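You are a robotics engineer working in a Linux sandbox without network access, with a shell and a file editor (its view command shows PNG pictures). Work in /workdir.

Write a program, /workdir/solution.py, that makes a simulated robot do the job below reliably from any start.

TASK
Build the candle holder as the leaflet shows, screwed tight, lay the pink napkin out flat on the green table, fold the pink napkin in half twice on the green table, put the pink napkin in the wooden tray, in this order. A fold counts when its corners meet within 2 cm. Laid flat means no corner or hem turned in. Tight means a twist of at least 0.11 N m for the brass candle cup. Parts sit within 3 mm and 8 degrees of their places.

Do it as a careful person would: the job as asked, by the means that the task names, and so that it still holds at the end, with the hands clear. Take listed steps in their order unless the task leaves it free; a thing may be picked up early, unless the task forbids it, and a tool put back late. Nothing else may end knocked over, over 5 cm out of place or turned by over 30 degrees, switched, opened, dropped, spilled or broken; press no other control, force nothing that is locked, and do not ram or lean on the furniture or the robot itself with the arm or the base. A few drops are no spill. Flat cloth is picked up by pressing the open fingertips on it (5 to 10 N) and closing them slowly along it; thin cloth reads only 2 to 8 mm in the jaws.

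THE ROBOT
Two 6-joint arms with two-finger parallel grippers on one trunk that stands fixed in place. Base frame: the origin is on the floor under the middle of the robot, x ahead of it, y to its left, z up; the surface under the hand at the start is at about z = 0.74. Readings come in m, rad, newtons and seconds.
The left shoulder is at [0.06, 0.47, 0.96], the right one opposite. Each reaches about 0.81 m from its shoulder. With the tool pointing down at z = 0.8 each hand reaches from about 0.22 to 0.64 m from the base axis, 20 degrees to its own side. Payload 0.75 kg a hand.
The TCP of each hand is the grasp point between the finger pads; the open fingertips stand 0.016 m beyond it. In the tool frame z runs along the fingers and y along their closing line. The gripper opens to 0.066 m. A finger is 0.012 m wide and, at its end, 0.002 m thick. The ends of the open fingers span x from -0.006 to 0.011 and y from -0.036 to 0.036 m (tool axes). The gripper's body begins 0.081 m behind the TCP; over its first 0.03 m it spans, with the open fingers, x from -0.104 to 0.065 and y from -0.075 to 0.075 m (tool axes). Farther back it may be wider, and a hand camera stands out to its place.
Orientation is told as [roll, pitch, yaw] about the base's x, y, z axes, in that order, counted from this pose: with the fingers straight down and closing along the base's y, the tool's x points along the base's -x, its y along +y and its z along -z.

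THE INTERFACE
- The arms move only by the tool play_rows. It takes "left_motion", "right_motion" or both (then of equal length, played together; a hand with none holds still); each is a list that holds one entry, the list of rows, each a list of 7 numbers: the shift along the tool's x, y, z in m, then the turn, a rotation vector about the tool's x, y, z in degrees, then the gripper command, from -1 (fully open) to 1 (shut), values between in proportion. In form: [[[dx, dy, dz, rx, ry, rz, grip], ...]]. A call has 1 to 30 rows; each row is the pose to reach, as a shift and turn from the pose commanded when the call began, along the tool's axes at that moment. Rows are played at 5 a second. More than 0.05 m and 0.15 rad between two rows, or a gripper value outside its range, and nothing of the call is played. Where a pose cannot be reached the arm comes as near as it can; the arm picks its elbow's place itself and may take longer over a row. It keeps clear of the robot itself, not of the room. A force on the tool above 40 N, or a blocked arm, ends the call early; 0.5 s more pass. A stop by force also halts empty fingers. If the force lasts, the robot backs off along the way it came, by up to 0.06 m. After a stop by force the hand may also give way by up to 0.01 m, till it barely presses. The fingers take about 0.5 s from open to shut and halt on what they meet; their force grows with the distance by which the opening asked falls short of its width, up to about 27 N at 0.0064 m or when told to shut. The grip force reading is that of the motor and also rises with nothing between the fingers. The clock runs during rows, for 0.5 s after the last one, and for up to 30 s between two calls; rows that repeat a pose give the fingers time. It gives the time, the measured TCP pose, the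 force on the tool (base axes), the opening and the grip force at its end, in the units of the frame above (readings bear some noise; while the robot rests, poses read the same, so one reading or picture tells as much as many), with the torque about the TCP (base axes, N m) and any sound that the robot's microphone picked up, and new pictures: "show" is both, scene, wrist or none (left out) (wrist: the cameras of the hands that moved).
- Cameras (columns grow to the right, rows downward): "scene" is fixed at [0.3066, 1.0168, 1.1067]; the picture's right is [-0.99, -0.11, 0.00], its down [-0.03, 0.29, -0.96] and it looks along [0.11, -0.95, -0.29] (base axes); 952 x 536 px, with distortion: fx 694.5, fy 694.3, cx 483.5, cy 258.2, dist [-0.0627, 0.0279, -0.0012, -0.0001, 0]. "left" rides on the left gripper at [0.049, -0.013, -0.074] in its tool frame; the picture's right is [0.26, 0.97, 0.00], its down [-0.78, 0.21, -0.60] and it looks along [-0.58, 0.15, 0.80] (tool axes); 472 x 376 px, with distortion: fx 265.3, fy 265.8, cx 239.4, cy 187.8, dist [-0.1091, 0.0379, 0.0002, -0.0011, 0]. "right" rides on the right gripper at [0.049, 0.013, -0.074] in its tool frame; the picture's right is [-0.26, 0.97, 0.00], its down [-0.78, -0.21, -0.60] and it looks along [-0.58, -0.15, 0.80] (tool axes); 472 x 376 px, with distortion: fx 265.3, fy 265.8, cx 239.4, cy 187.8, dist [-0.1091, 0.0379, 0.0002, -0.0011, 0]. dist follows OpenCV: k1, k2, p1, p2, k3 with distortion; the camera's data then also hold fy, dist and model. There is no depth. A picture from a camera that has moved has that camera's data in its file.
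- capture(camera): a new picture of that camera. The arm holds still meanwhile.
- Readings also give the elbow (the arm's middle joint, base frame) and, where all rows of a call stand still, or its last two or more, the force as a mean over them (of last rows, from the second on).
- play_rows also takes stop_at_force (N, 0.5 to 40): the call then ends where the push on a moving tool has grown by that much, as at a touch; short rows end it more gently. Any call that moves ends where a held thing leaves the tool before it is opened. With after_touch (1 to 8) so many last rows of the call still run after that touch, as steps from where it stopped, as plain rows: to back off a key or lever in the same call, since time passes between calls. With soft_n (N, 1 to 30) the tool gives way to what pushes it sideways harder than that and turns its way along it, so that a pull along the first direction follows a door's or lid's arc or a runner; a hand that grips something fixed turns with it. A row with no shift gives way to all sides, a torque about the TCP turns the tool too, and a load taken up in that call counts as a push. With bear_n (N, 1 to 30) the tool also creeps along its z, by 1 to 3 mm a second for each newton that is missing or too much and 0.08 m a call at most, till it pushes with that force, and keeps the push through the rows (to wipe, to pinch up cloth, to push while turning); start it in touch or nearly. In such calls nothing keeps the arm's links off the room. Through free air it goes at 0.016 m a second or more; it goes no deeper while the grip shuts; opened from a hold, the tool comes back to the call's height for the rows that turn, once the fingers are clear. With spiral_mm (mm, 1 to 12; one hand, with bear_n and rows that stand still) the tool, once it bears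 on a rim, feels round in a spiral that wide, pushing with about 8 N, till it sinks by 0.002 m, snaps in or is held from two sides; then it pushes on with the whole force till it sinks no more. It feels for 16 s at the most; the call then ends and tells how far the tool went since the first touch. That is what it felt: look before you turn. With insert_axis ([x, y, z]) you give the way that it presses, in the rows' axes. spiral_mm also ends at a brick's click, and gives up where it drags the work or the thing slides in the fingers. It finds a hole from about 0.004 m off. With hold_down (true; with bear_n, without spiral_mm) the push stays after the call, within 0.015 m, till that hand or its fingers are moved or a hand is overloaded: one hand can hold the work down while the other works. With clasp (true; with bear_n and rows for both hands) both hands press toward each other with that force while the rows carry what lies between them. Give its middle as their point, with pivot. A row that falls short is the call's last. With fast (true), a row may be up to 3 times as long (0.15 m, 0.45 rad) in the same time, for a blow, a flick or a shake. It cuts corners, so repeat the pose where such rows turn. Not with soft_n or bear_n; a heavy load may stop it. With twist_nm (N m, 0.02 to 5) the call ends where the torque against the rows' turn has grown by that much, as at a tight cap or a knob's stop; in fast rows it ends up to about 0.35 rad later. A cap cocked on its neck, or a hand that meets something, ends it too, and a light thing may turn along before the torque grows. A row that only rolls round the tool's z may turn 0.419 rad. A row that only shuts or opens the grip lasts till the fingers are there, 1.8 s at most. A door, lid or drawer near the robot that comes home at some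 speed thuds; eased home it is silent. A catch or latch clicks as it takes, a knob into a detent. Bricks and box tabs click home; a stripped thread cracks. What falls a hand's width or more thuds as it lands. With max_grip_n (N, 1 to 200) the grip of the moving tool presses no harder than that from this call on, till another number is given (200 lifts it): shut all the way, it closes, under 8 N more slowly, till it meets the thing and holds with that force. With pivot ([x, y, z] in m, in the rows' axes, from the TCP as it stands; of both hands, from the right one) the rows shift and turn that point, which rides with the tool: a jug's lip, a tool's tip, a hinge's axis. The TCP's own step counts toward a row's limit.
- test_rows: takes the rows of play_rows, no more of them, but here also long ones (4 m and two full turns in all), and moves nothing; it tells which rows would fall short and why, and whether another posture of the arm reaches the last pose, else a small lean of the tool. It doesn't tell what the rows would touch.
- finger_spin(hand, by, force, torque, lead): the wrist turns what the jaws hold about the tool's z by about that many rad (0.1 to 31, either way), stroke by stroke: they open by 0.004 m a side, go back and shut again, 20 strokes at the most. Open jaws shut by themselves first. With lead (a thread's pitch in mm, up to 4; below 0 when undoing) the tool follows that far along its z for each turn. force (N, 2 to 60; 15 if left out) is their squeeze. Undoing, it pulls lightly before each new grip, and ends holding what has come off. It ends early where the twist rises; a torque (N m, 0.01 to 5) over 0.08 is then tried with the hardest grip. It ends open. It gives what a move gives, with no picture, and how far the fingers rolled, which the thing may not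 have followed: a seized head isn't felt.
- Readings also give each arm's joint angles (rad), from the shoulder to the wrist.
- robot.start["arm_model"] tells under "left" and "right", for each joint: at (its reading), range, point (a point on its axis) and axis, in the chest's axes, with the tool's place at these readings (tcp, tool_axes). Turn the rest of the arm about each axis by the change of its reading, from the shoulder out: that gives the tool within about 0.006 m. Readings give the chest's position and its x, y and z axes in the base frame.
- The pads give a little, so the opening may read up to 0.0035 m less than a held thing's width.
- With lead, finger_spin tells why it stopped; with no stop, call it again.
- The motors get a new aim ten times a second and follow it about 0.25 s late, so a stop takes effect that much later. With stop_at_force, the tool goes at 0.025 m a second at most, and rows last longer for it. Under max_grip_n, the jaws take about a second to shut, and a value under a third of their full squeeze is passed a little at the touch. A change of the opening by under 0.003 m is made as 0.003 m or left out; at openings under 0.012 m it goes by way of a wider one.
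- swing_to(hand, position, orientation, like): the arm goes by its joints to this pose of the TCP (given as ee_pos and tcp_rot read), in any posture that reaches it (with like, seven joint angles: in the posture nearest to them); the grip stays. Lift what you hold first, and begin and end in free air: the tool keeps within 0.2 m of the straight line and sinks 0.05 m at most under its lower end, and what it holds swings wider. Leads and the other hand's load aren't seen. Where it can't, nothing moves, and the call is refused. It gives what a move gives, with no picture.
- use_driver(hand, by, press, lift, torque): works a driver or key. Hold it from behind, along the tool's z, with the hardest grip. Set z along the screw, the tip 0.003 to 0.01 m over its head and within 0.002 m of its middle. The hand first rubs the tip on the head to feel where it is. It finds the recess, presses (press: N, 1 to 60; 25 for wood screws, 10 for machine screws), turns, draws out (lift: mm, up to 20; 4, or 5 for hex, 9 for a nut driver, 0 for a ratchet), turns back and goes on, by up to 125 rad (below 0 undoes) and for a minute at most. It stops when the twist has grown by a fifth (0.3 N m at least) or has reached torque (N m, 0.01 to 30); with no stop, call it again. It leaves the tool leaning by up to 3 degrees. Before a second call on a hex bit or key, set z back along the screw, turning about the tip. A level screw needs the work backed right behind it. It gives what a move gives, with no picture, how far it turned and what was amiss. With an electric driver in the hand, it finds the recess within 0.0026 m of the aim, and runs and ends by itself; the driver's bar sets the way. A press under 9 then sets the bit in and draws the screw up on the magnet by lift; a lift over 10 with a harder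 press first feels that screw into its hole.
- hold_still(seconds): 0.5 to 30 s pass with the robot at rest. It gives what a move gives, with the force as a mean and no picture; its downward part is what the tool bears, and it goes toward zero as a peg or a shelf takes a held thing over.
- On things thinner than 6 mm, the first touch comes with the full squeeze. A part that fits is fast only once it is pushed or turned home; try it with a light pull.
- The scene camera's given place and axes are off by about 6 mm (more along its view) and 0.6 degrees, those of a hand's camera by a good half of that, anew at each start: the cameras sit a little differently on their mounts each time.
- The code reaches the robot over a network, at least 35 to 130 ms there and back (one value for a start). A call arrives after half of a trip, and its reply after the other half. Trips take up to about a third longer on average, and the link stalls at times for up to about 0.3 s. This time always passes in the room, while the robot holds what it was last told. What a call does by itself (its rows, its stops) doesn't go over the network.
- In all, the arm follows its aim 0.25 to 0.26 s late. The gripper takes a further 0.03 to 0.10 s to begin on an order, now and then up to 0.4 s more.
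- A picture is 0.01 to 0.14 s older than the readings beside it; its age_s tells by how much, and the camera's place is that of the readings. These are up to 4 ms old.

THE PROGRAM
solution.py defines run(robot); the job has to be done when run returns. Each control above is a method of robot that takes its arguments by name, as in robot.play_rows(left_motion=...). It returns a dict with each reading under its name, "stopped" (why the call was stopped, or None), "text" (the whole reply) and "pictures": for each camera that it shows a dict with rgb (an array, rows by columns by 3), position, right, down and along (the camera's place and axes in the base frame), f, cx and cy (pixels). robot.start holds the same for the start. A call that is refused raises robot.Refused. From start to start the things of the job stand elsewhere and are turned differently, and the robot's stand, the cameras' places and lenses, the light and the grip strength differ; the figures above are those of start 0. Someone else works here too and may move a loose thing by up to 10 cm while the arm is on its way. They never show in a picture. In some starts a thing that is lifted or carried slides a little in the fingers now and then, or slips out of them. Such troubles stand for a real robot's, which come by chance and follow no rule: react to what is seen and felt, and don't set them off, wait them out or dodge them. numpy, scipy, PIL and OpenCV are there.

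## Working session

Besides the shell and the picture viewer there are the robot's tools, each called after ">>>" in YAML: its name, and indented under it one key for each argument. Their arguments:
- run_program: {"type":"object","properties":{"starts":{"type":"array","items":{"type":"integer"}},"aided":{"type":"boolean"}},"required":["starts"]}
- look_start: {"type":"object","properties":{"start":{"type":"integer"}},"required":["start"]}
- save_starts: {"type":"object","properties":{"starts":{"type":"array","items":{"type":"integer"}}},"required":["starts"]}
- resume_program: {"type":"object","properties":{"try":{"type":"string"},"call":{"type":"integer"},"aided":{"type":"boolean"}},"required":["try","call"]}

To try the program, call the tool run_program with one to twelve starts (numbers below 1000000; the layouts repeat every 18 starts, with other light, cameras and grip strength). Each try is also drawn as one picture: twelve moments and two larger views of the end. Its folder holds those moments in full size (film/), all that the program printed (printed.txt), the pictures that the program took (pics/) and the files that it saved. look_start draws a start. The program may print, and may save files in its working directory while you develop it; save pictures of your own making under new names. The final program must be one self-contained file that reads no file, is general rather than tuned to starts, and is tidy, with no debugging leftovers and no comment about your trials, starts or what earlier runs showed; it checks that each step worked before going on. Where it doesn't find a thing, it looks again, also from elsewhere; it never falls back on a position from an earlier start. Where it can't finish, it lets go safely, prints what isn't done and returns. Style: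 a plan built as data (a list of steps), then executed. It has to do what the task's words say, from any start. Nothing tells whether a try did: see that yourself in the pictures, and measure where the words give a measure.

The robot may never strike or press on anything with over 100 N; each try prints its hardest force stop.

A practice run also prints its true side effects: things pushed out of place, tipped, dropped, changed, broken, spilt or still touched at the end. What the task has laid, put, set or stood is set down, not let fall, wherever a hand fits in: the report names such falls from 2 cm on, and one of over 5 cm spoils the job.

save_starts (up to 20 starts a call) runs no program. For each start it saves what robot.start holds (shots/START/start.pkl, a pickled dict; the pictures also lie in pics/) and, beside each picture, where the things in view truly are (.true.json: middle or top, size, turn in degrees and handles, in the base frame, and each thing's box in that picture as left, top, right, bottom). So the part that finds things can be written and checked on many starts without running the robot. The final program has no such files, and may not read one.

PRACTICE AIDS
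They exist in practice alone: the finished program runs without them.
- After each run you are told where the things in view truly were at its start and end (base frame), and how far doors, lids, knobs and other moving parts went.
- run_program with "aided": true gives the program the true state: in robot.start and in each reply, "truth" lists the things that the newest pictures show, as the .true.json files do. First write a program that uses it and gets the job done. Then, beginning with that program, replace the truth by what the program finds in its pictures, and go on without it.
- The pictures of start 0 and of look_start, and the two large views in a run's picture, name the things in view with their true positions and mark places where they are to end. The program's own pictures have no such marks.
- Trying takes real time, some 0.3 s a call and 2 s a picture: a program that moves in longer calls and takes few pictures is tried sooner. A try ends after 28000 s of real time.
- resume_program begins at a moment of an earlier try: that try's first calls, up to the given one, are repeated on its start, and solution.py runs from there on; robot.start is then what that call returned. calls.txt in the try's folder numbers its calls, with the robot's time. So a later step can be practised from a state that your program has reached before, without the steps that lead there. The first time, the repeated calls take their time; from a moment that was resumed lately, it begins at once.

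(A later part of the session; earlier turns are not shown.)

```bash
cd /workdir && ls -la src dev && wc -l src/*.py && cat dev/mk.sh && cat src/10_geometry.py
```

```text
dev:
total 324
drwxr-xr-x  3 agent agent  4096 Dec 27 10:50 .
drwxr-xr-x 10 agent agent  4096 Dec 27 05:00 ..
-rw-r--r--  1 agent agent  3753 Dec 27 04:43 ba.py
-rw-r--r--  1 agent agent  4180 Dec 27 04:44 ba2.py
-rw-r--r--  1 agent agent  2263 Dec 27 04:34 base0.py
-rw-r--r--  1 agent agent  2075 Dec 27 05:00 c1.py
-rw-r--r--  1 agent agent  1804 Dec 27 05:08 c2.py
-rw-r--r--  1 agent agent  5728 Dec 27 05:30 c3.py
drwxr-xr-x  2 agent agent  4096 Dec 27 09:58 cal
-rw-r--r--  1 agent agent   546 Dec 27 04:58 cal15.pkl
-rw-r--r--  1 agent agent   546 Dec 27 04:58 cal16.pkl
-rw-r--r--  1 agent agent   546 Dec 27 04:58 cal2.pkl
-rw-r--r--  1 agent agent   546 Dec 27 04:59 cal6.pkl
-rw-r--r--  1 agent agent   429 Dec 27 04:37 camu.py
-rw-r--r--  1 agent agent 15253 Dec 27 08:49 cl.py
-rw-r--r--  1 agent agent  5338 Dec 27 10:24 devtools.py
-rw-r--r--  1 agent agent   990 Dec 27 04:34 e1.py
-rw-r--r--  1 agent agent  1138 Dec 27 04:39 e2.py
-rw-r--r--  1 agent agent  4229 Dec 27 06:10 fake.py
-rw-r--r--  1 agent agent  1868 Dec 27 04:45 fr.py
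-rw-r--r--  1 agent agent   490 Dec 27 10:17 g1.py
-rw-r--r--  1 agent agent   848 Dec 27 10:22 g2.py
-rw-r--r--  1 agent agent  1044 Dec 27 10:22 g3.py
-rw-r--r--  1 agent agent   700 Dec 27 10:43 g4.py
-rw-r--r--  1 agent agent   834 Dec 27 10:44 g5.py
-rw-r--r--  1 agent agent   644 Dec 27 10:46 g6.py
-rw-r--r--  1 agent agent   779 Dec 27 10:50 g7.py
-rw-r--r--  1 agent agent   288 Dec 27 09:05 h1.py
-rw-r--r--  1 agent agent   739 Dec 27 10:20 h2.py
-rw-r--r--  1 agent agent   652 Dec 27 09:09 h3.py
-rw-r--r--  1 agent agent   738 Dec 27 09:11 h4.py
-rw-r--r--  1 agent agent   599 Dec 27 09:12 h5.py
-rw-r--r--  1 agent agent  1217 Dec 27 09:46 h6.py
-rw-r--r--  1 agent agent  1003 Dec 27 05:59 layouts.py
-rw-r--r--  1 agent agent   240 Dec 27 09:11 lib.py
-rwxr-xr-x  1 agent agent   150 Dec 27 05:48 mk.sh
-rw-r--r--  1 agent agent   879 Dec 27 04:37 mont.py
-rw-r--r--  1 agent agent   988 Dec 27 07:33 pics.py
-rwxr-xr-x  1 agent agent   414 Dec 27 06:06 rep.sh
-rwxr-xr-x  1 agent agent   838 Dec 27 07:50 rep2.sh
-rwxr-xr-x  1 agent agent   684 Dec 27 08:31 rep3.sh
-rw-r--r--  1 agent agent   793 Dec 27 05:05 show.py
-rw-r--r--  1 agent agent   849 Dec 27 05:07 t1.py
-rw-r--r--  1 agent agent   804 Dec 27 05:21 t10.py
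-rw-r--r--  1 agent agent  1226 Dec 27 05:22 t11.py
-rw-r--r--  1 agent agent   287 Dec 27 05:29 t12.py
-rw-r--r--  1 agent agent  1126 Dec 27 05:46 t13.py
-rw-r--r--  1 agent agent   414 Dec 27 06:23 t14.py
-rw-r--r--  1 agent agent  1253 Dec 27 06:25 t15.py
-rw-r--r--  1 agent agent  1007 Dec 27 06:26 t16.py
-rw-r--r--  1 agent agent  1023 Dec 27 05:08 t2.py
-rw-r--r--  1 agent agent   347 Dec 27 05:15 t3.py
-rw-r--r--  1 agent agent  1264 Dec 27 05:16 t4.py
-rw-r--r--  1 agent agent  2347 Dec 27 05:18 t5.py
-rw-r--r--  1 agent agent  2626 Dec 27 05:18 t6.py
-rw-r--r--  1 agent agent  2702 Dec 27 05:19 t7.py
-rw-r--r--  1 agent agent   755 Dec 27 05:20 t8.py
-rw-r--r--  1 agent agent  1327 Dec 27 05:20 t9.py
-rw-r--r--  1 agent agent   574 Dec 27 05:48 tables.pkl
-rw-r--r--  1 agent agent     1 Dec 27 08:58 variant.txt
-rwxr-xr-x  1 agent agent   328 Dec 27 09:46 w.sh
-rw-r--r--  1 agent agent  1857 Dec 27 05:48 x1.py
-rw-r--r--  1 agent agent  1524 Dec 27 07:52 x10.py
-rw-r--r--  1 agent agent  1257 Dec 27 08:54 x11.py
-rw-r--r--  1 agent agent  1402 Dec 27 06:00 x2.py
-rw-r--r--  1 agent agent  1612 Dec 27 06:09 x3.py
-rw-r--r--  1 agent agent  2497 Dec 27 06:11 x4.py
-rw-r--r--  1 agent agent  2965 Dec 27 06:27 x5.py
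-rw-r--r--  1 agent agent  2904 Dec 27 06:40 x6.py
-rw-r--r--  1 agent agent  1973 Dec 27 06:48 x7.py
-rw-r--r--  1 agent agent   282 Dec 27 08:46 x8.py
-rw-r--r--  1 agent agent   806 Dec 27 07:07 x9.py
-rw-r--r--  1 agent agent   437 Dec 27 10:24 y1.py
-rw-r--r--  1 agent agent   328 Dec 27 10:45 y2.py

src:
total 100
drwxr-xr-x  2 agent agent  4096 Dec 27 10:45 .
drwxr-xr-x 10 agent agent  4096 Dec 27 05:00 ..
-rw-r--r--  1 agent agent  4008 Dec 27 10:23 10_geometry.py
-rw-r--r--  1 agent agent 18521 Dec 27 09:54 20_robot.py
-rw-r--r--  1 agent agent  3624 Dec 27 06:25 25_planning.py
-rw-r--r--  1 agent agent 12458 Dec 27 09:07 30_calibration.py
-rw-r--r--  1 agent agent  4427 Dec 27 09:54 40_seeing.py
-rw-r--r--  1 agent agent 10899 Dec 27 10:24 50_parts_seeing.py
-rw-r--r--  1 agent agent 23234 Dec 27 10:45 55_holder.py
-rw-r--r--  1 agent agent  3859 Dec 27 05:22 60_napkin_seeing.py
  133 src/10_geometry.py
  375 src/20_robot.py
   73 src/25_planning.py
  240 src/30_calibration.py
   91 src/40_seeing.py
  205 src/50_parts_seeing.py
  436 src/55_holder.py
   78 src/60_napkin_seeing.py
 1631 total
#!/bin/bash
cd /workdir; cat src/*.py dev/devtools.py $(for f in "$@"; do echo dev/$f; done) > solution.py; python3 -m py_compile solution.py && date
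import dataclasses
import functools
import itertools
import math

import cv2
import numpy as np

TABLE_Z = 0.74          # height of the table top
TIP = 0.016             # the fingertips stand this far beyond the TCP
OPENING = 0.066         # widest gap of the fingers
DOWN = np.diag([-1.0, 1.0, -1.0])
UP = np.array([0.0, 0.0, 1.0])


class Failed(Exception):
    """A step could not be done."""


class Again(Failed):
    """A step went wrong in a way that another try may mend."""


# --------------------------------------------------------------------------------------------
# Geometry
# --------------------------------------------------------------------------------------------

def norm(v):
    return float(np.linalg.norm(v))


def unit(v):
    return np.asarray(v, float) / np.maximum(np.linalg.norm(v, axis=-1, keepdims=True), 1e-12)


def dot(a, b):
    return (a * b).sum(-1)


def turn(vector):
    """Rotation matrix of a rotation vector."""
    return cv2.Rodrigues(np.array(vector, float))[0]


def turn_of(matrix):
    """Rotation vector of a rotation matrix."""
    skew = np.array([matrix[2, 1] - matrix[1, 2], matrix[0, 2] - matrix[2, 0], matrix[1, 0] - matrix[0, 1]]) / 2
    cosine = (np.trace(matrix) - 1) / 2
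    if cosine < -0.99:
        return cv2.Rodrigues(np.array(matrix))[0].ravel()
    return unit(skew) * math.atan2(norm(skew), cosine)


def wrap(angle):
    return (angle + math.pi) % (2 * math.pi) - math.pi


def heading(v):
    return math.atan2(v[1], v[0])


def toward(angle):
    return np.array([math.cos(angle), math.sin(angle)])


def across(v):
    """The plane vector turned a quarter turn to the left."""
    return np.array([-v[1], v[0]])


def at(xy, height=0.0):
    """The point at this height over the table."""
    return np.array([xy[0], xy[1], TABLE_Z + height])


def attitude(yaw, lean=0.0):
    """Tool orientation: fingers down, closing across the heading yaw, their tips leaning out along it."""
    return turn(UP * yaw) @ turn([0, -lean, 0]) @ DOWN


def yaw_of(rot):
    return heading(rot[:2, 1]) - math.pi / 2


def between(a, b, share):
    """The pose a share of the way from pose a to pose b."""
    return a[0] + share * (b[0] - a[0]), turn(share * turn_of(b[1] @ a[1].T)) @ a[1]


class Box:
    """A box, or an array of like boxes: the middle, the axes as columns, and the half sizes along them."""

    def __init__(self, middle, axes, half):
        self.middle, self.axes, self.half = np.array(middle, float), np.array(axes, float), np.array(half, float)

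    def gap(self, other):
        """The widest slab that fits between the two boxes; below zero where they overlap."""
        own, others = np.broadcast_arrays(self.axes, other.axes)
        a, b = np.swapaxes(own, -1, -2), np.swapaxes(others, -1, -2)
        mixed = np.cross(a[..., None, :], b[..., None, :, :]).reshape(*a.shape[:-2], 9, 3)
        normals = np.concatenate([a, b, mixed], -2)
        lengths = np.linalg.norm(normals, axis=-1)
        gaps = (np.abs(normals @ (other.middle - self.middle)[..., None])[..., 0]
                - np.abs(normals @ own) @ self.half - np.abs(normals @ others) @ other.half)
        return np.where(lengths > 1e-3, gaps / np.maximum(lengths, 1e-3), -1).max(-1)


def hand_box(pose):
    """The gripper's body and wrist, with the TCP at this pose or these poses."""
    return Box(pose[0] + pose[1] @ [-0.0195, 0, -0.135], pose[1], [0.0845, 0.075, 0.06])


STAND = Box((-0.1, 0, 0.81), np.eye(3), (0.28, 0.7, 0.03))     # the slab that carries the arms
TABLE = Box((0.6, 0, TABLE_Z - 0.1), np.eye(3), (1.0, 1.0, 0.1))


def raised(pose, height):
    return pose[0] + UP * height, pose[1]


def tipped(tip, rot):
    """The pose that puts the middle of the fingertips at tip."""
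    return tip - rot @ [0.003, 0, TIP], rot


def cheapest(cost, pos, rot, complaint):
    """The pose of least cost."""
    best = np.argmin(cost)
    if not np.isfinite(cost[best]):
        raise Failed(complaint)
    return pos[best], rot[best]
```

```bash
cd /workdir && cat src/20_robot.py src/25_planning.py
```

```text
# --------------------------------------------------------------------------------------------
# Arms and cameras
# --------------------------------------------------------------------------------------------

class Arm:
    """One arm: its kinematics, the errors of its readings, and its last state."""

    JOINTS = [0, 1, 3, 4, 5, 6]
    UPPER_ARM = 0.306
    FOREARM = 0.3
    HAND = 0.2          # from the wrist to the TCP
    REACH = 0.588       # from the shoulder to the wrist, a little short of a stretched elbow
    SAG = np.array([0, 0.04, 0.023, 0.035, 0.05, 0])                    # rad a joint gives per metre of the hand's lever
    GIVE = np.array([0.007, 0.0038, 0.0029, 0.012, 0.012, 0])           # rad a joint gives per N m
    STICK = np.array([0.0042, 0.0098, 0.0078, 0.001, 0.001, 0.003])     # rad a joint trails its command, for friction

    def __init__(self, name, start):
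        model = start["arm_model"][name]
        self.name = name
        self.side = 1 if name == "left" else -1
        self.base = np.array(start["chest position"])
        self.axes = np.array([unit(model["axis"][j]) for j in self.JOINTS])
        self.points = np.array(model["point"])[self.JOINTS]
        self.zero = np.array(model["at"])[self.JOINTS]
        self.limits = np.array(model["range"])[self.JOINTS]
        self.tcp = np.array(model["tcp"])
        left, _, right = np.linalg.svd(np.array(model["tool_axes"]).T)
        self.tool = left @ right
        self.shoulder = self.base + self.points[1]
        self.offsets = np.zeros(6)      # true joint angles less their readings
        self.shift = np.zeros(3)        # what the whole arm stands off its told place
        self.mount = np.zeros(6)        # the camera's shift on its mount and its turn about the fingertips
        self.table = np.zeros(3)        # the table's colour in the camera
        self.lead = np.zeros(6)         # how far each joint's command is ahead of it
        self.load = np.zeros(6)         # and how much farther, to press the tool down
        self.aim = np.zeros(6)          # the joint angles that the last row was meant to reach
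        self.read(start)
        self.grip = grip_for(self.width)
        self.resync()

    def chain(self, q):
        """Joint axes, points on them, and the tool's position and orientation at these angles."""
        rot, pos, axes, points = np.eye(3), self.base, [], []
        for axis, point, angle in zip(self.axes, self.points, q - self.zero):
            axes.append(rot @ axis)
            points.append(rot @ point + pos)
            rot = rot @ turn(axis * angle)
            pos = points[-1] - rot @ point
        return np.array(axes), np.array(points), rot @ self.tcp + pos, rot @ self.tool

    def solve(self, pos, rot, q):
        """Joint angles near q that put the tool at this pose, or as near to it as they get."""
        for _ in range(40):
            axes, points, now_pos, now_rot = self.chain(q)
            miss = np.r_[pos - now_pos, turn_of(rot @ now_rot.T)]
            if np.abs(miss).max() < 2e-6:
                break
            jacobian = np.c_[np.cross(axes, now_pos - points), axes].T
            step = np.linalg.solve(jacobian.T @ jacobian + 1e-5 * np.eye(6), jacobian.T @ miss)
            q = q + step * min(1.0, 0.3 / max(np.abs(step).max(), 1e-9))
            q[2] = max(q[2], self.limits[2, 0] + 0.1)
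        return q

    def read(self, reply):
        roll, pitch, yaw = reply[self.name + "_tcp_rot"]
        rot = turn([0, 0, yaw]) @ turn([0, pitch, 0]) @ turn([roll, 0, 0]) @ DOWN
        self.reading = (np.array(reply[self.name + "_ee_pos"]), rot)
        self.q = self.solve(*self.reading, np.array(reply[self.name + "_joint angles"])[self.JOINTS])
        self.width = reply[self.name + "_width"]
        self.force = np.array(reply.get(self.name + "_mean force", reply[self.name + "_force"]))
        self.torque = np.array(reply[self.name + "_torque"])

    def sag(self, q):
        axes, points, tcp, tool = self.chain(q)
        return self.SAG * np.cross(axes, tcp - 0.09 * tool[:, 2] - points)[:, 2]

    def resync(self):
        """Reckon the commanded orientation, along whose axes rows are told, from the reading."""
        self.commanded = self.chain(self.q + self.sag(self.q))[3]

    @property
    def pose(self):
        """Where the tool truly is."""
        pos, rot = self.chain(self.q + self.offsets)[2:]
        return pos + self.shift, rot

    @property
    def pos(self):
        return self.pose[0]

    @property
    def rot(self):
        return self.pose[1]

    @property
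    def tip(self):
        pos, rot = self.pose
        return pos + TIP * rot[:, 2]

    def forearm(self, wrist):
        """The elbow's axis and the forearm's direction, with the wrist at this place or these places."""
        line = wrist - self.shoulder - self.shift
        far = np.linalg.norm(line, axis=-1, keepdims=True)
        hinge = unit(np.cross(UP, line))
        bend = np.arccos(np.clip((self.FOREARM ** 2 + far ** 2 - self.UPPER_ARM ** 2) / (2 * self.FOREARM * far), -1, 1))
        return hinge, (np.cos(bend) * line + np.sin(bend) * np.cross(hinge, line)) / far

    def wrist(self, pos, rot):
        """The wrist's place, the forearm's roll and the wrist's pitch and roll, for a pose or for poses."""
        closing, pointing = rot[..., 1], rot[..., 2]
        place = pos - self.HAND * pointing
        hinge, forearm = self.forearm(place)
        axis = np.cross(forearm, pointing)
        angles = [np.arctan2(dot(np.cross(hinge, axis), forearm), dot(hinge, axis)),
                  np.arctan2(np.linalg.norm(axis, axis=-1), dot(forearm, pointing)),
                  np.arctan2(dot(np.cross(axis, closing), pointing), dot(axis, closing))]
        return np.concatenate([place, np.stack(angles, -1)], -1)

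    def pose_of(self, wrist):
        """The pose that belongs to a wrist's place and angles."""
        hinge, forearm = self.forearm(wrist[:3])
        axis = turn(forearm * wrist[3]) @ hinge
        pointing = turn(axis * wrist[4]) @ forearm
        closing = turn(pointing * wrist[5]) @ axis
        return wrist[:3] + self.HAND * pointing, np.stack([np.cross(closing, pointing), closing, pointing], 1)

    def glide(self, a, b, share):
        """The pose a share of the way from a to b, with the wrist on a straight line and its joints turning evenly."""
        return self.pose_of((1 - share) * self.wrist(*a) + share * self.wrist(*b))

    def reaches(self, pos, rot):
        """Whether a pose is in reach and clear of the stand, with the wrist neither straight nor near a stop."""
        wrist = self.wrist(pos, rot)
        far = np.linalg.norm(wrist[..., :3] - self.shoulder - self.shift, axis=-1)
        clear = ((pos[..., 0] > 0.225) | (pos[..., 2] > 0.9)) & (hand_box((pos, rot)).gap(STAND) > 0)
        return (clear & (far > 0.22) & (far < self.REACH) & (np.abs(wrist[..., 3]) < 1.45)
                & (wrist[..., 4] > 0.3) & (wrist[..., 4] < 2.0) & (np.abs(wrist[..., 5]) < 2.9))

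    def follows(self, *path):
        """Whether every pose along these straight legs is in reach, with no wrist roll past its stop."""
        poses = [between(a, b, share) for a, b in zip(path, path[1:]) for share in np.linspace(0, 1, 7)]
        return (all(self.reaches(*pose) for pose in poses)
                and np.abs(np.diff([self.wrist(*pose)[5] for pose in poses])).max() < 2)

    def bearing(self, xy):
        return heading(np.asarray(xy)[:2] - self.shoulder[:2])

    def leaning(self, tip, yaw, most=0.8):
        """The most upright pose that puts the fingertips at tip with this yaw, or None."""
        for lean in np.arange(0, most + 0.001, 0.025):
            rot = attitude(yaw, lean)
            if self.reaches(tip - TIP * rot[:, 2], rot):
                return tip - TIP * rot[:, 2], rot
        return None

    def reaching(self, tip, rot, most=1.25):
        """The pose with the fingertips at tip that is tilted least from rot, outward, to be in reach; or None."""
        hinge = np.r_[-across(toward(self.bearing(tip))), 0]
        for tilt in np.arange(0, most + 0.001, 0.025):
            tilted = turn(hinge * tilt) @ rot
            if self.reaches(tip - TIP * tilted[:, 2], tilted):
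                return tip - TIP * tilted[:, 2], tilted
        return None

    def rows(self, poses, grips, presses):
        """The rows that lead through these true poses with these downward forces.

        Each joint is led by what its friction holds back and by what it gives under the force. Rows count
        from the last command, which the readings give away only while the tool presses on nothing.
        """
        q, lead, rows = self.aim if self.load.any() else self.q, self.lead, []
        start = self.chain(q + self.sag(q) + lead + self.load)[2:]
        turned_at = q + self.load
        for pose, grip, press in zip(poses, grips, presses):
            q = self.solve(pose[0] - self.shift, pose[1], q + self.offsets) - self.offsets
            axes, points, tcp, tool = self.chain(q)
            self.load = -press * self.GIVE * np.cross(axes, tcp + TIP * tool[:, 2] - points)[:, 2]
            moves = np.abs(q + self.load - turned_at) > 0.0012
            lead = np.where(moves, self.STICK * np.sign(q + self.load - turned_at), lead)
            turned_at = np.where(moves, q + self.load, turned_at)
            pos, rot = self.chain(q + self.sag(q) + lead + self.load)[2:]
            shift = self.commanded.T @ (pos - start[0])
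            swing = self.commanded.T @ turn_of(rot @ start[1].T)
            rows.append([*shift, *np.degrees(swing), grip])
        self.aim, self.lead = q, lead
        return rows


def halved(rows):
    """The arms' rows, with one more put in wherever a step would be too long."""
    table = np.array(list(rows.values()))
    steps = np.diff(table[..., :6], axis=1, prepend=0)
    long = ((np.linalg.norm(steps[..., :3], axis=2) > 0.049) | (np.linalg.norm(steps[..., 3:], axis=2) > 8.4)).any(0)
    middles = table - np.pad(steps, ((0, 0), (0, 0), (0, 1))) / 2
    return dict(zip(rows, np.insert(table, np.flatnonzero(long), middles[:, long], axis=1)))


def grip_for(width):
    """The gripper command for this gap."""
    return float(np.clip(1 - 2 * width / OPENING, -1, 1))


class View:
    """A picture with its camera. The place of a hand's camera follows that arm's calibration."""

    def __init__(self, picture, arm=None):
        self.rgb = np.ascontiguousarray(picture["rgb"])
        self.size = np.array(self.rgb.shape[1::-1])
        self.matrix = np.array([[picture["f"], 0, picture["cx"]],
                                [0, picture.get("fy", picture["f"]), picture["cy"]], [0, 0, 1.0]])
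        self.dist = np.array(picture.get("dist", np.zeros(5)), float)
        left, _, right = np.linalg.svd(np.stack([picture[k] for k in ("right", "down", "along")], 1))
        self.told = (np.array(picture["position"], float), left @ right)
        self.arm = arm
        if arm:
            self.joints = arm.chain(arm.q)
            self.width = arm.width
        self.place()

    def free(self):
        """The pixels that the fingers leave free."""
        return ~finger_mask(self, 4)

    def tint(self):
        """The log colours, less those of the table."""
        return log_colour(self.rgb) - self.arm.table

    def placed(self, offsets, mount):
        """The camera's pose, given these errors of the joints and of its mount."""
        axes, points, tcp, tool = self.joints
        tip, twist = tcp + TIP * tool[:, 2], turn(tool @ mount[3:])
        pos, rot = tip + twist @ (self.told[0] - tip) + tool @ mount[:3], twist @ self.told[1]
        for j in range(5, -1, -1):
            swing = turn(axes[j] * offsets[j])
            pos, rot = points[j] + swing @ (pos - points[j]), swing @ rot
        return pos + self.arm.shift, rot

    def place(self):
        arm = self.arm
        self.pos, self.rot = self.placed(arm.offsets, arm.mount) if arm else self.told

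    def project(self, points):
        """Pixels of base-frame points; far outside the picture for what the camera cannot see."""
        local = (np.asarray(points, float) - self.pos) @ self.rot
        flat = local[..., :2] / np.maximum(local[..., 2:], 1e-6)
        x, y = flat[..., 0], flat[..., 1]
        r2 = np.minimum(x * x + y * y, 4.0)
        k1, k2, p1, p2, k3 = self.dist
        gain = 1 + r2 * (k1 + r2 * (k2 + r2 * k3))
        u = x * gain + 2 * p1 * x * y + p2 * (r2 + 2 * x * x)
        v = y * gain + p1 * (r2 + 2 * y * y) + 2 * p2 * x * y
        pixels = np.stack([u, v], -1) * np.diag(self.matrix)[:2] + self.matrix[:2, 2]
        return np.where(r2[..., None] < 4.0, pixels, -1e4)

    def local_rays(self, pixels):
        pixels = np.asarray(pixels, float)
        flat = cv2.undistortPoints(pixels.reshape(-1, 1, 2), self.matrix, self.dist)[:, 0]
        rays = np.c_[flat, np.ones(len(flat))]
        return (rays / np.linalg.norm(rays, axis=1, keepdims=True)).reshape(*pixels.shape[:-1], 3)

    def rays(self, pixels):
        return self.local_rays(pixels) @ self.rot.T

    def ground(self, pixels, height=0.0):
        """Where the rays of these pixels meet the level at this height over the table."""
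        rays = self.rays(pixels)
        return self.pos + rays * ((TABLE_Z + height - self.pos[2]) / np.minimum(rays[..., 2:], -1e-3))

    def sample(self, image, points):
        """Values of an image of this view at the pixels of a 2-D array of points."""
        pixels = self.project(points).astype(np.float32)
        return cv2.remap(image, pixels[..., 0], pixels[..., 1], cv2.INTER_LINEAR)


class Body:
    """The robot's two arms, moved in true base-frame poses."""

    def __init__(self, robot):
        self.robot = robot
        self.left, self.right = self.arms = [Arm(name, robot.start) for name in ("left", "right")]
        self.reply = robot.start

    def take(self, reply):
        self.reply = reply
        for arm in self.arms:
            arm.read(reply)
        return reply

    def view(self, arm=None):
        """A new picture from an arm's camera, or from the scene camera."""
        name = arm.name if arm else "scene"
        return View(self.robot.capture(camera=name)["pictures"][name], arm)

    def play(self, rows, **options):
        """Play rows, given for each arm; tells why the call was stopped, or None."""
        motions = {arm.name + "_motion": [np.array(own, float).tolist()] for arm, own in rows.items()}
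        stopped = self.take(self.robot.play_rows(**motions, **options))["stopped"]
        for arm, own in rows.items():
            swing = np.radians(own[-1][3:6])
            arm.grip = own[-1][6]
            arm.commanded = arm.commanded @ turn(swing)
            if stopped:
                arm.lead, arm.load = np.zeros(6), np.zeros(6)
                if norm(swing) > 0.02:
                    arm.resync()
        return stopped

    def follow(self, poses, grip=None, press=0.0, **options):
        """Move arms together through their poses, one a row. Grip and press are numbers, or lists by row."""
        total = len(next(iter(poses.values())))
        size = math.ceil(total / math.ceil(total / 24))
        for first in range(0, total, size):
            part = slice(first, first + size)
            rows = {arm: arm.rows(own[part], np.resize(arm.grip if grip is None else grip, total)[part],
                                  np.resize(press, total)[part]) for arm, own in poses.items()}
            stopped = self.play(halved(rows), **options)
            if stopped:
                return stopped
            for arm in poses:
                if not arm.load.any():
                    arm.lead = np.clip(arm.aim + arm.lead - arm.q, -arm.STICK, arm.STICK)
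        return None

    def move(self, paths, speed=0.2, rest=0, **options):
        """Move arms together along straight legs through their lists of poses, equal in number."""
        poses = {arm: [] for arm in paths}
        last = {arm: arm.pose for arm in paths}
        for leg in zip(*paths.values()):
            goal = dict(zip(paths, leg))
            count = max(max(norm(goal[arm][0] - last[arm][0]) * 5 / speed,
                            norm(turn_of(goal[arm][1] @ last[arm][1].T)) / 0.11) for arm in paths)
            count = max(1, math.ceil(count))
            for arm in paths:
                poses[arm] += [between(last[arm], goal[arm], (k + 1) / count) for k in range(count)]
            last = goal
        return self.follow({arm: own + own[-1:] * rest for arm, own in poses.items()}, **options)

    def travel(self, goals, speed=0.25, **options):
        """Move arms through free air to their poses, however far their wrists have to turn."""
        starts = {arm: arm.pose for arm in goals}
        shares = np.linspace(0, 1, 9)
        paths = {arm: [arm.glide(starts[arm], goals[arm], share) for share in shares] for arm in goals}
        step = max(max(norm(b[0] - a[0]) * 5 / speed, norm(turn_of(b[1] @ a[1].T)) / 0.135)
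                   for path in paths.values() for a, b in zip(path, path[1:]))
        count = max(1, math.ceil(8 * step))
        return self.follow({arm: [arm.glide(starts[arm], goals[arm], (k + 1) / count) for k in range(count)]
                            for arm in goals}, **options)

    def go(self, arm, *path, **options):
        return self.move({arm: path}, **options)

    def still(self, arms, grips, **options):
        """Rows that only work the fingers."""
        return self.play({arm: [[0, 0, 0, 0, 0, 0, grip] for grip in grips] for arm in arms}, **options)

    def roll(self, arm, angle, step=0.4, grip=None, **options):
        """Turn only the last joint, by this much a row."""
        count = math.ceil(abs(angle) / step)
        arm.aim = arm.aim - np.r_[np.zeros(5), angle]
        grip = arm.grip if grip is None else grip
        return self.play({arm: [[0, 0, 0, 0, 0, math.degrees(angle) * (k + 1) / count, grip] for k in range(count)]}, **options)

    def settle(self, goals, within=0.001, tries=4):
        """Bring arms to their poses against the friction of their joints."""
        for _ in range(tries):
            off = {arm: [pose] for arm, pose in goals.items()
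                   if norm(pose[0] - arm.pos) > within or norm(turn_of(pose[1] @ arm.rot.T)) > 12 * within}
            if not off:
                return True
            self.move(off, speed=0.1)
        return False


# --------------------------------------------------------------------------------------------
# Planning how the hands hold cloth
# --------------------------------------------------------------------------------------------

LEANS = np.arange(-1.2, 1.21, 0.1)


class Station:
    """A place for the fingertips, with their closing line level along a heading or tilted toward it.

    The hand is free to lean about that line, and to tilt by up to slack more or less.
    """

    def __init__(self, tip, closing, tilt=0.0, slack=0.0):
        self.tip, self.closing, self.tilt, self.slack = np.array(tip, float), closing, tilt, slack

    def choices(self, arm, flip, obstacles):
        """Costs, positions and orientations of the poses open to an arm, with its hand either way round."""
        tilts = np.arange(-self.slack, self.slack + 0.01, 0.15)
        tilts -= tilts[np.abs(tilts).argmin()]
        hinge = np.r_[-across(toward(self.closing)), 0]
        leaned = np.array([attitude(self.closing + flip * math.pi / 2, lean) for lean in LEANS])
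        rot = (np.array([turn(hinge * (self.tilt + tilt)) for tilt in tilts])[:, None] @ leaned).reshape(-1, 3, 3)
        pos = tipped(self.tip, rot)[0]
        cost = np.add.outer(1.5 * tilts ** 2, LEANS ** 2).ravel() + 0.03 * arm.wrist(pos, rot)[:, 5] ** 2
        good = arm.reaches(pos, rot)
        for box in obstacles:
            good &= hand_box((pos, rot)).gap(box) > 0.005
        return cost[good], pos[good], rot[good]


def cheapest_apart(choices):
    """The cost and the poses of the cheapest pick, one for each arm, that keeps the hands apart; or None."""
    if min(len(own[0]) for own in choices) == 0:
        return None
    costs = choices[0][0] if len(choices) == 1 else np.add.outer(choices[0][0], choices[1][0])
    order = np.argsort(costs, None)
    for first in range(0, len(order), 300):
        picks = np.unravel_index(order[first:first + 300], costs.shape)
        poses = [(own[1][pick], own[2][pick]) for own, pick in zip(choices, picks)]
        apart = np.flatnonzero(hand_box(poses[0]).gap(hand_box(poses[1])) > 0.02) if len(poses) == 2 else [0]
        if len(apart):
            return costs.flat[order[first + apart[0]]], [(pos[apart[0]], rot[apart[0]]) for pos, rot in poses]
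    return None


def plan_hands(stations, obstacles=()):
    """Poses for a list of {arm: Station}: their cost and a list of {arm: pose}, or infinity and None."""
    arms = list(stations[0])
    choices = {(arm, flip): [own[arm].choices(arm, flip, obstacles) for own in stations] for arm in arms for flip in (1, -1)}
    best = math.inf, None
    for flips in itertools.product((1, -1), repeat=len(arms)):
        picks = list(itertools.takewhile(bool, map(cheapest_apart, zip(*[choices[key] for key in zip(arms, flips)]))))
        if len(picks) < len(stations):
            continue
        rolls = [[arm.wrist(*pose)[5] for arm, pose in zip(arms, poses)] for _, poses in picks]
        cost = np.mean([cost for cost, _ in picks])
        if np.abs(np.diff(rolls, axis=0)).max(initial=0) < 2 and cost < best[0]:
            best = cost, [dict(zip(arms, poses)) for _, poses in picks]
    return best


def abreast(body, middle, angle, span, height, tilt=0.0, slack=0.0):
    """Stations for both hands, side by side across a heading and closing along it."""
    return {arm: Station(at(middle + across(toward(angle)) * arm.side * span / 2, height), angle, tilt, slack)
            for arm in body.arms}


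def legs(poses):
    """A list of {arm: pose} as {arm: list of poses}."""
    return {arm: [own[arm] for own in poses] for arm in poses[0]}
```

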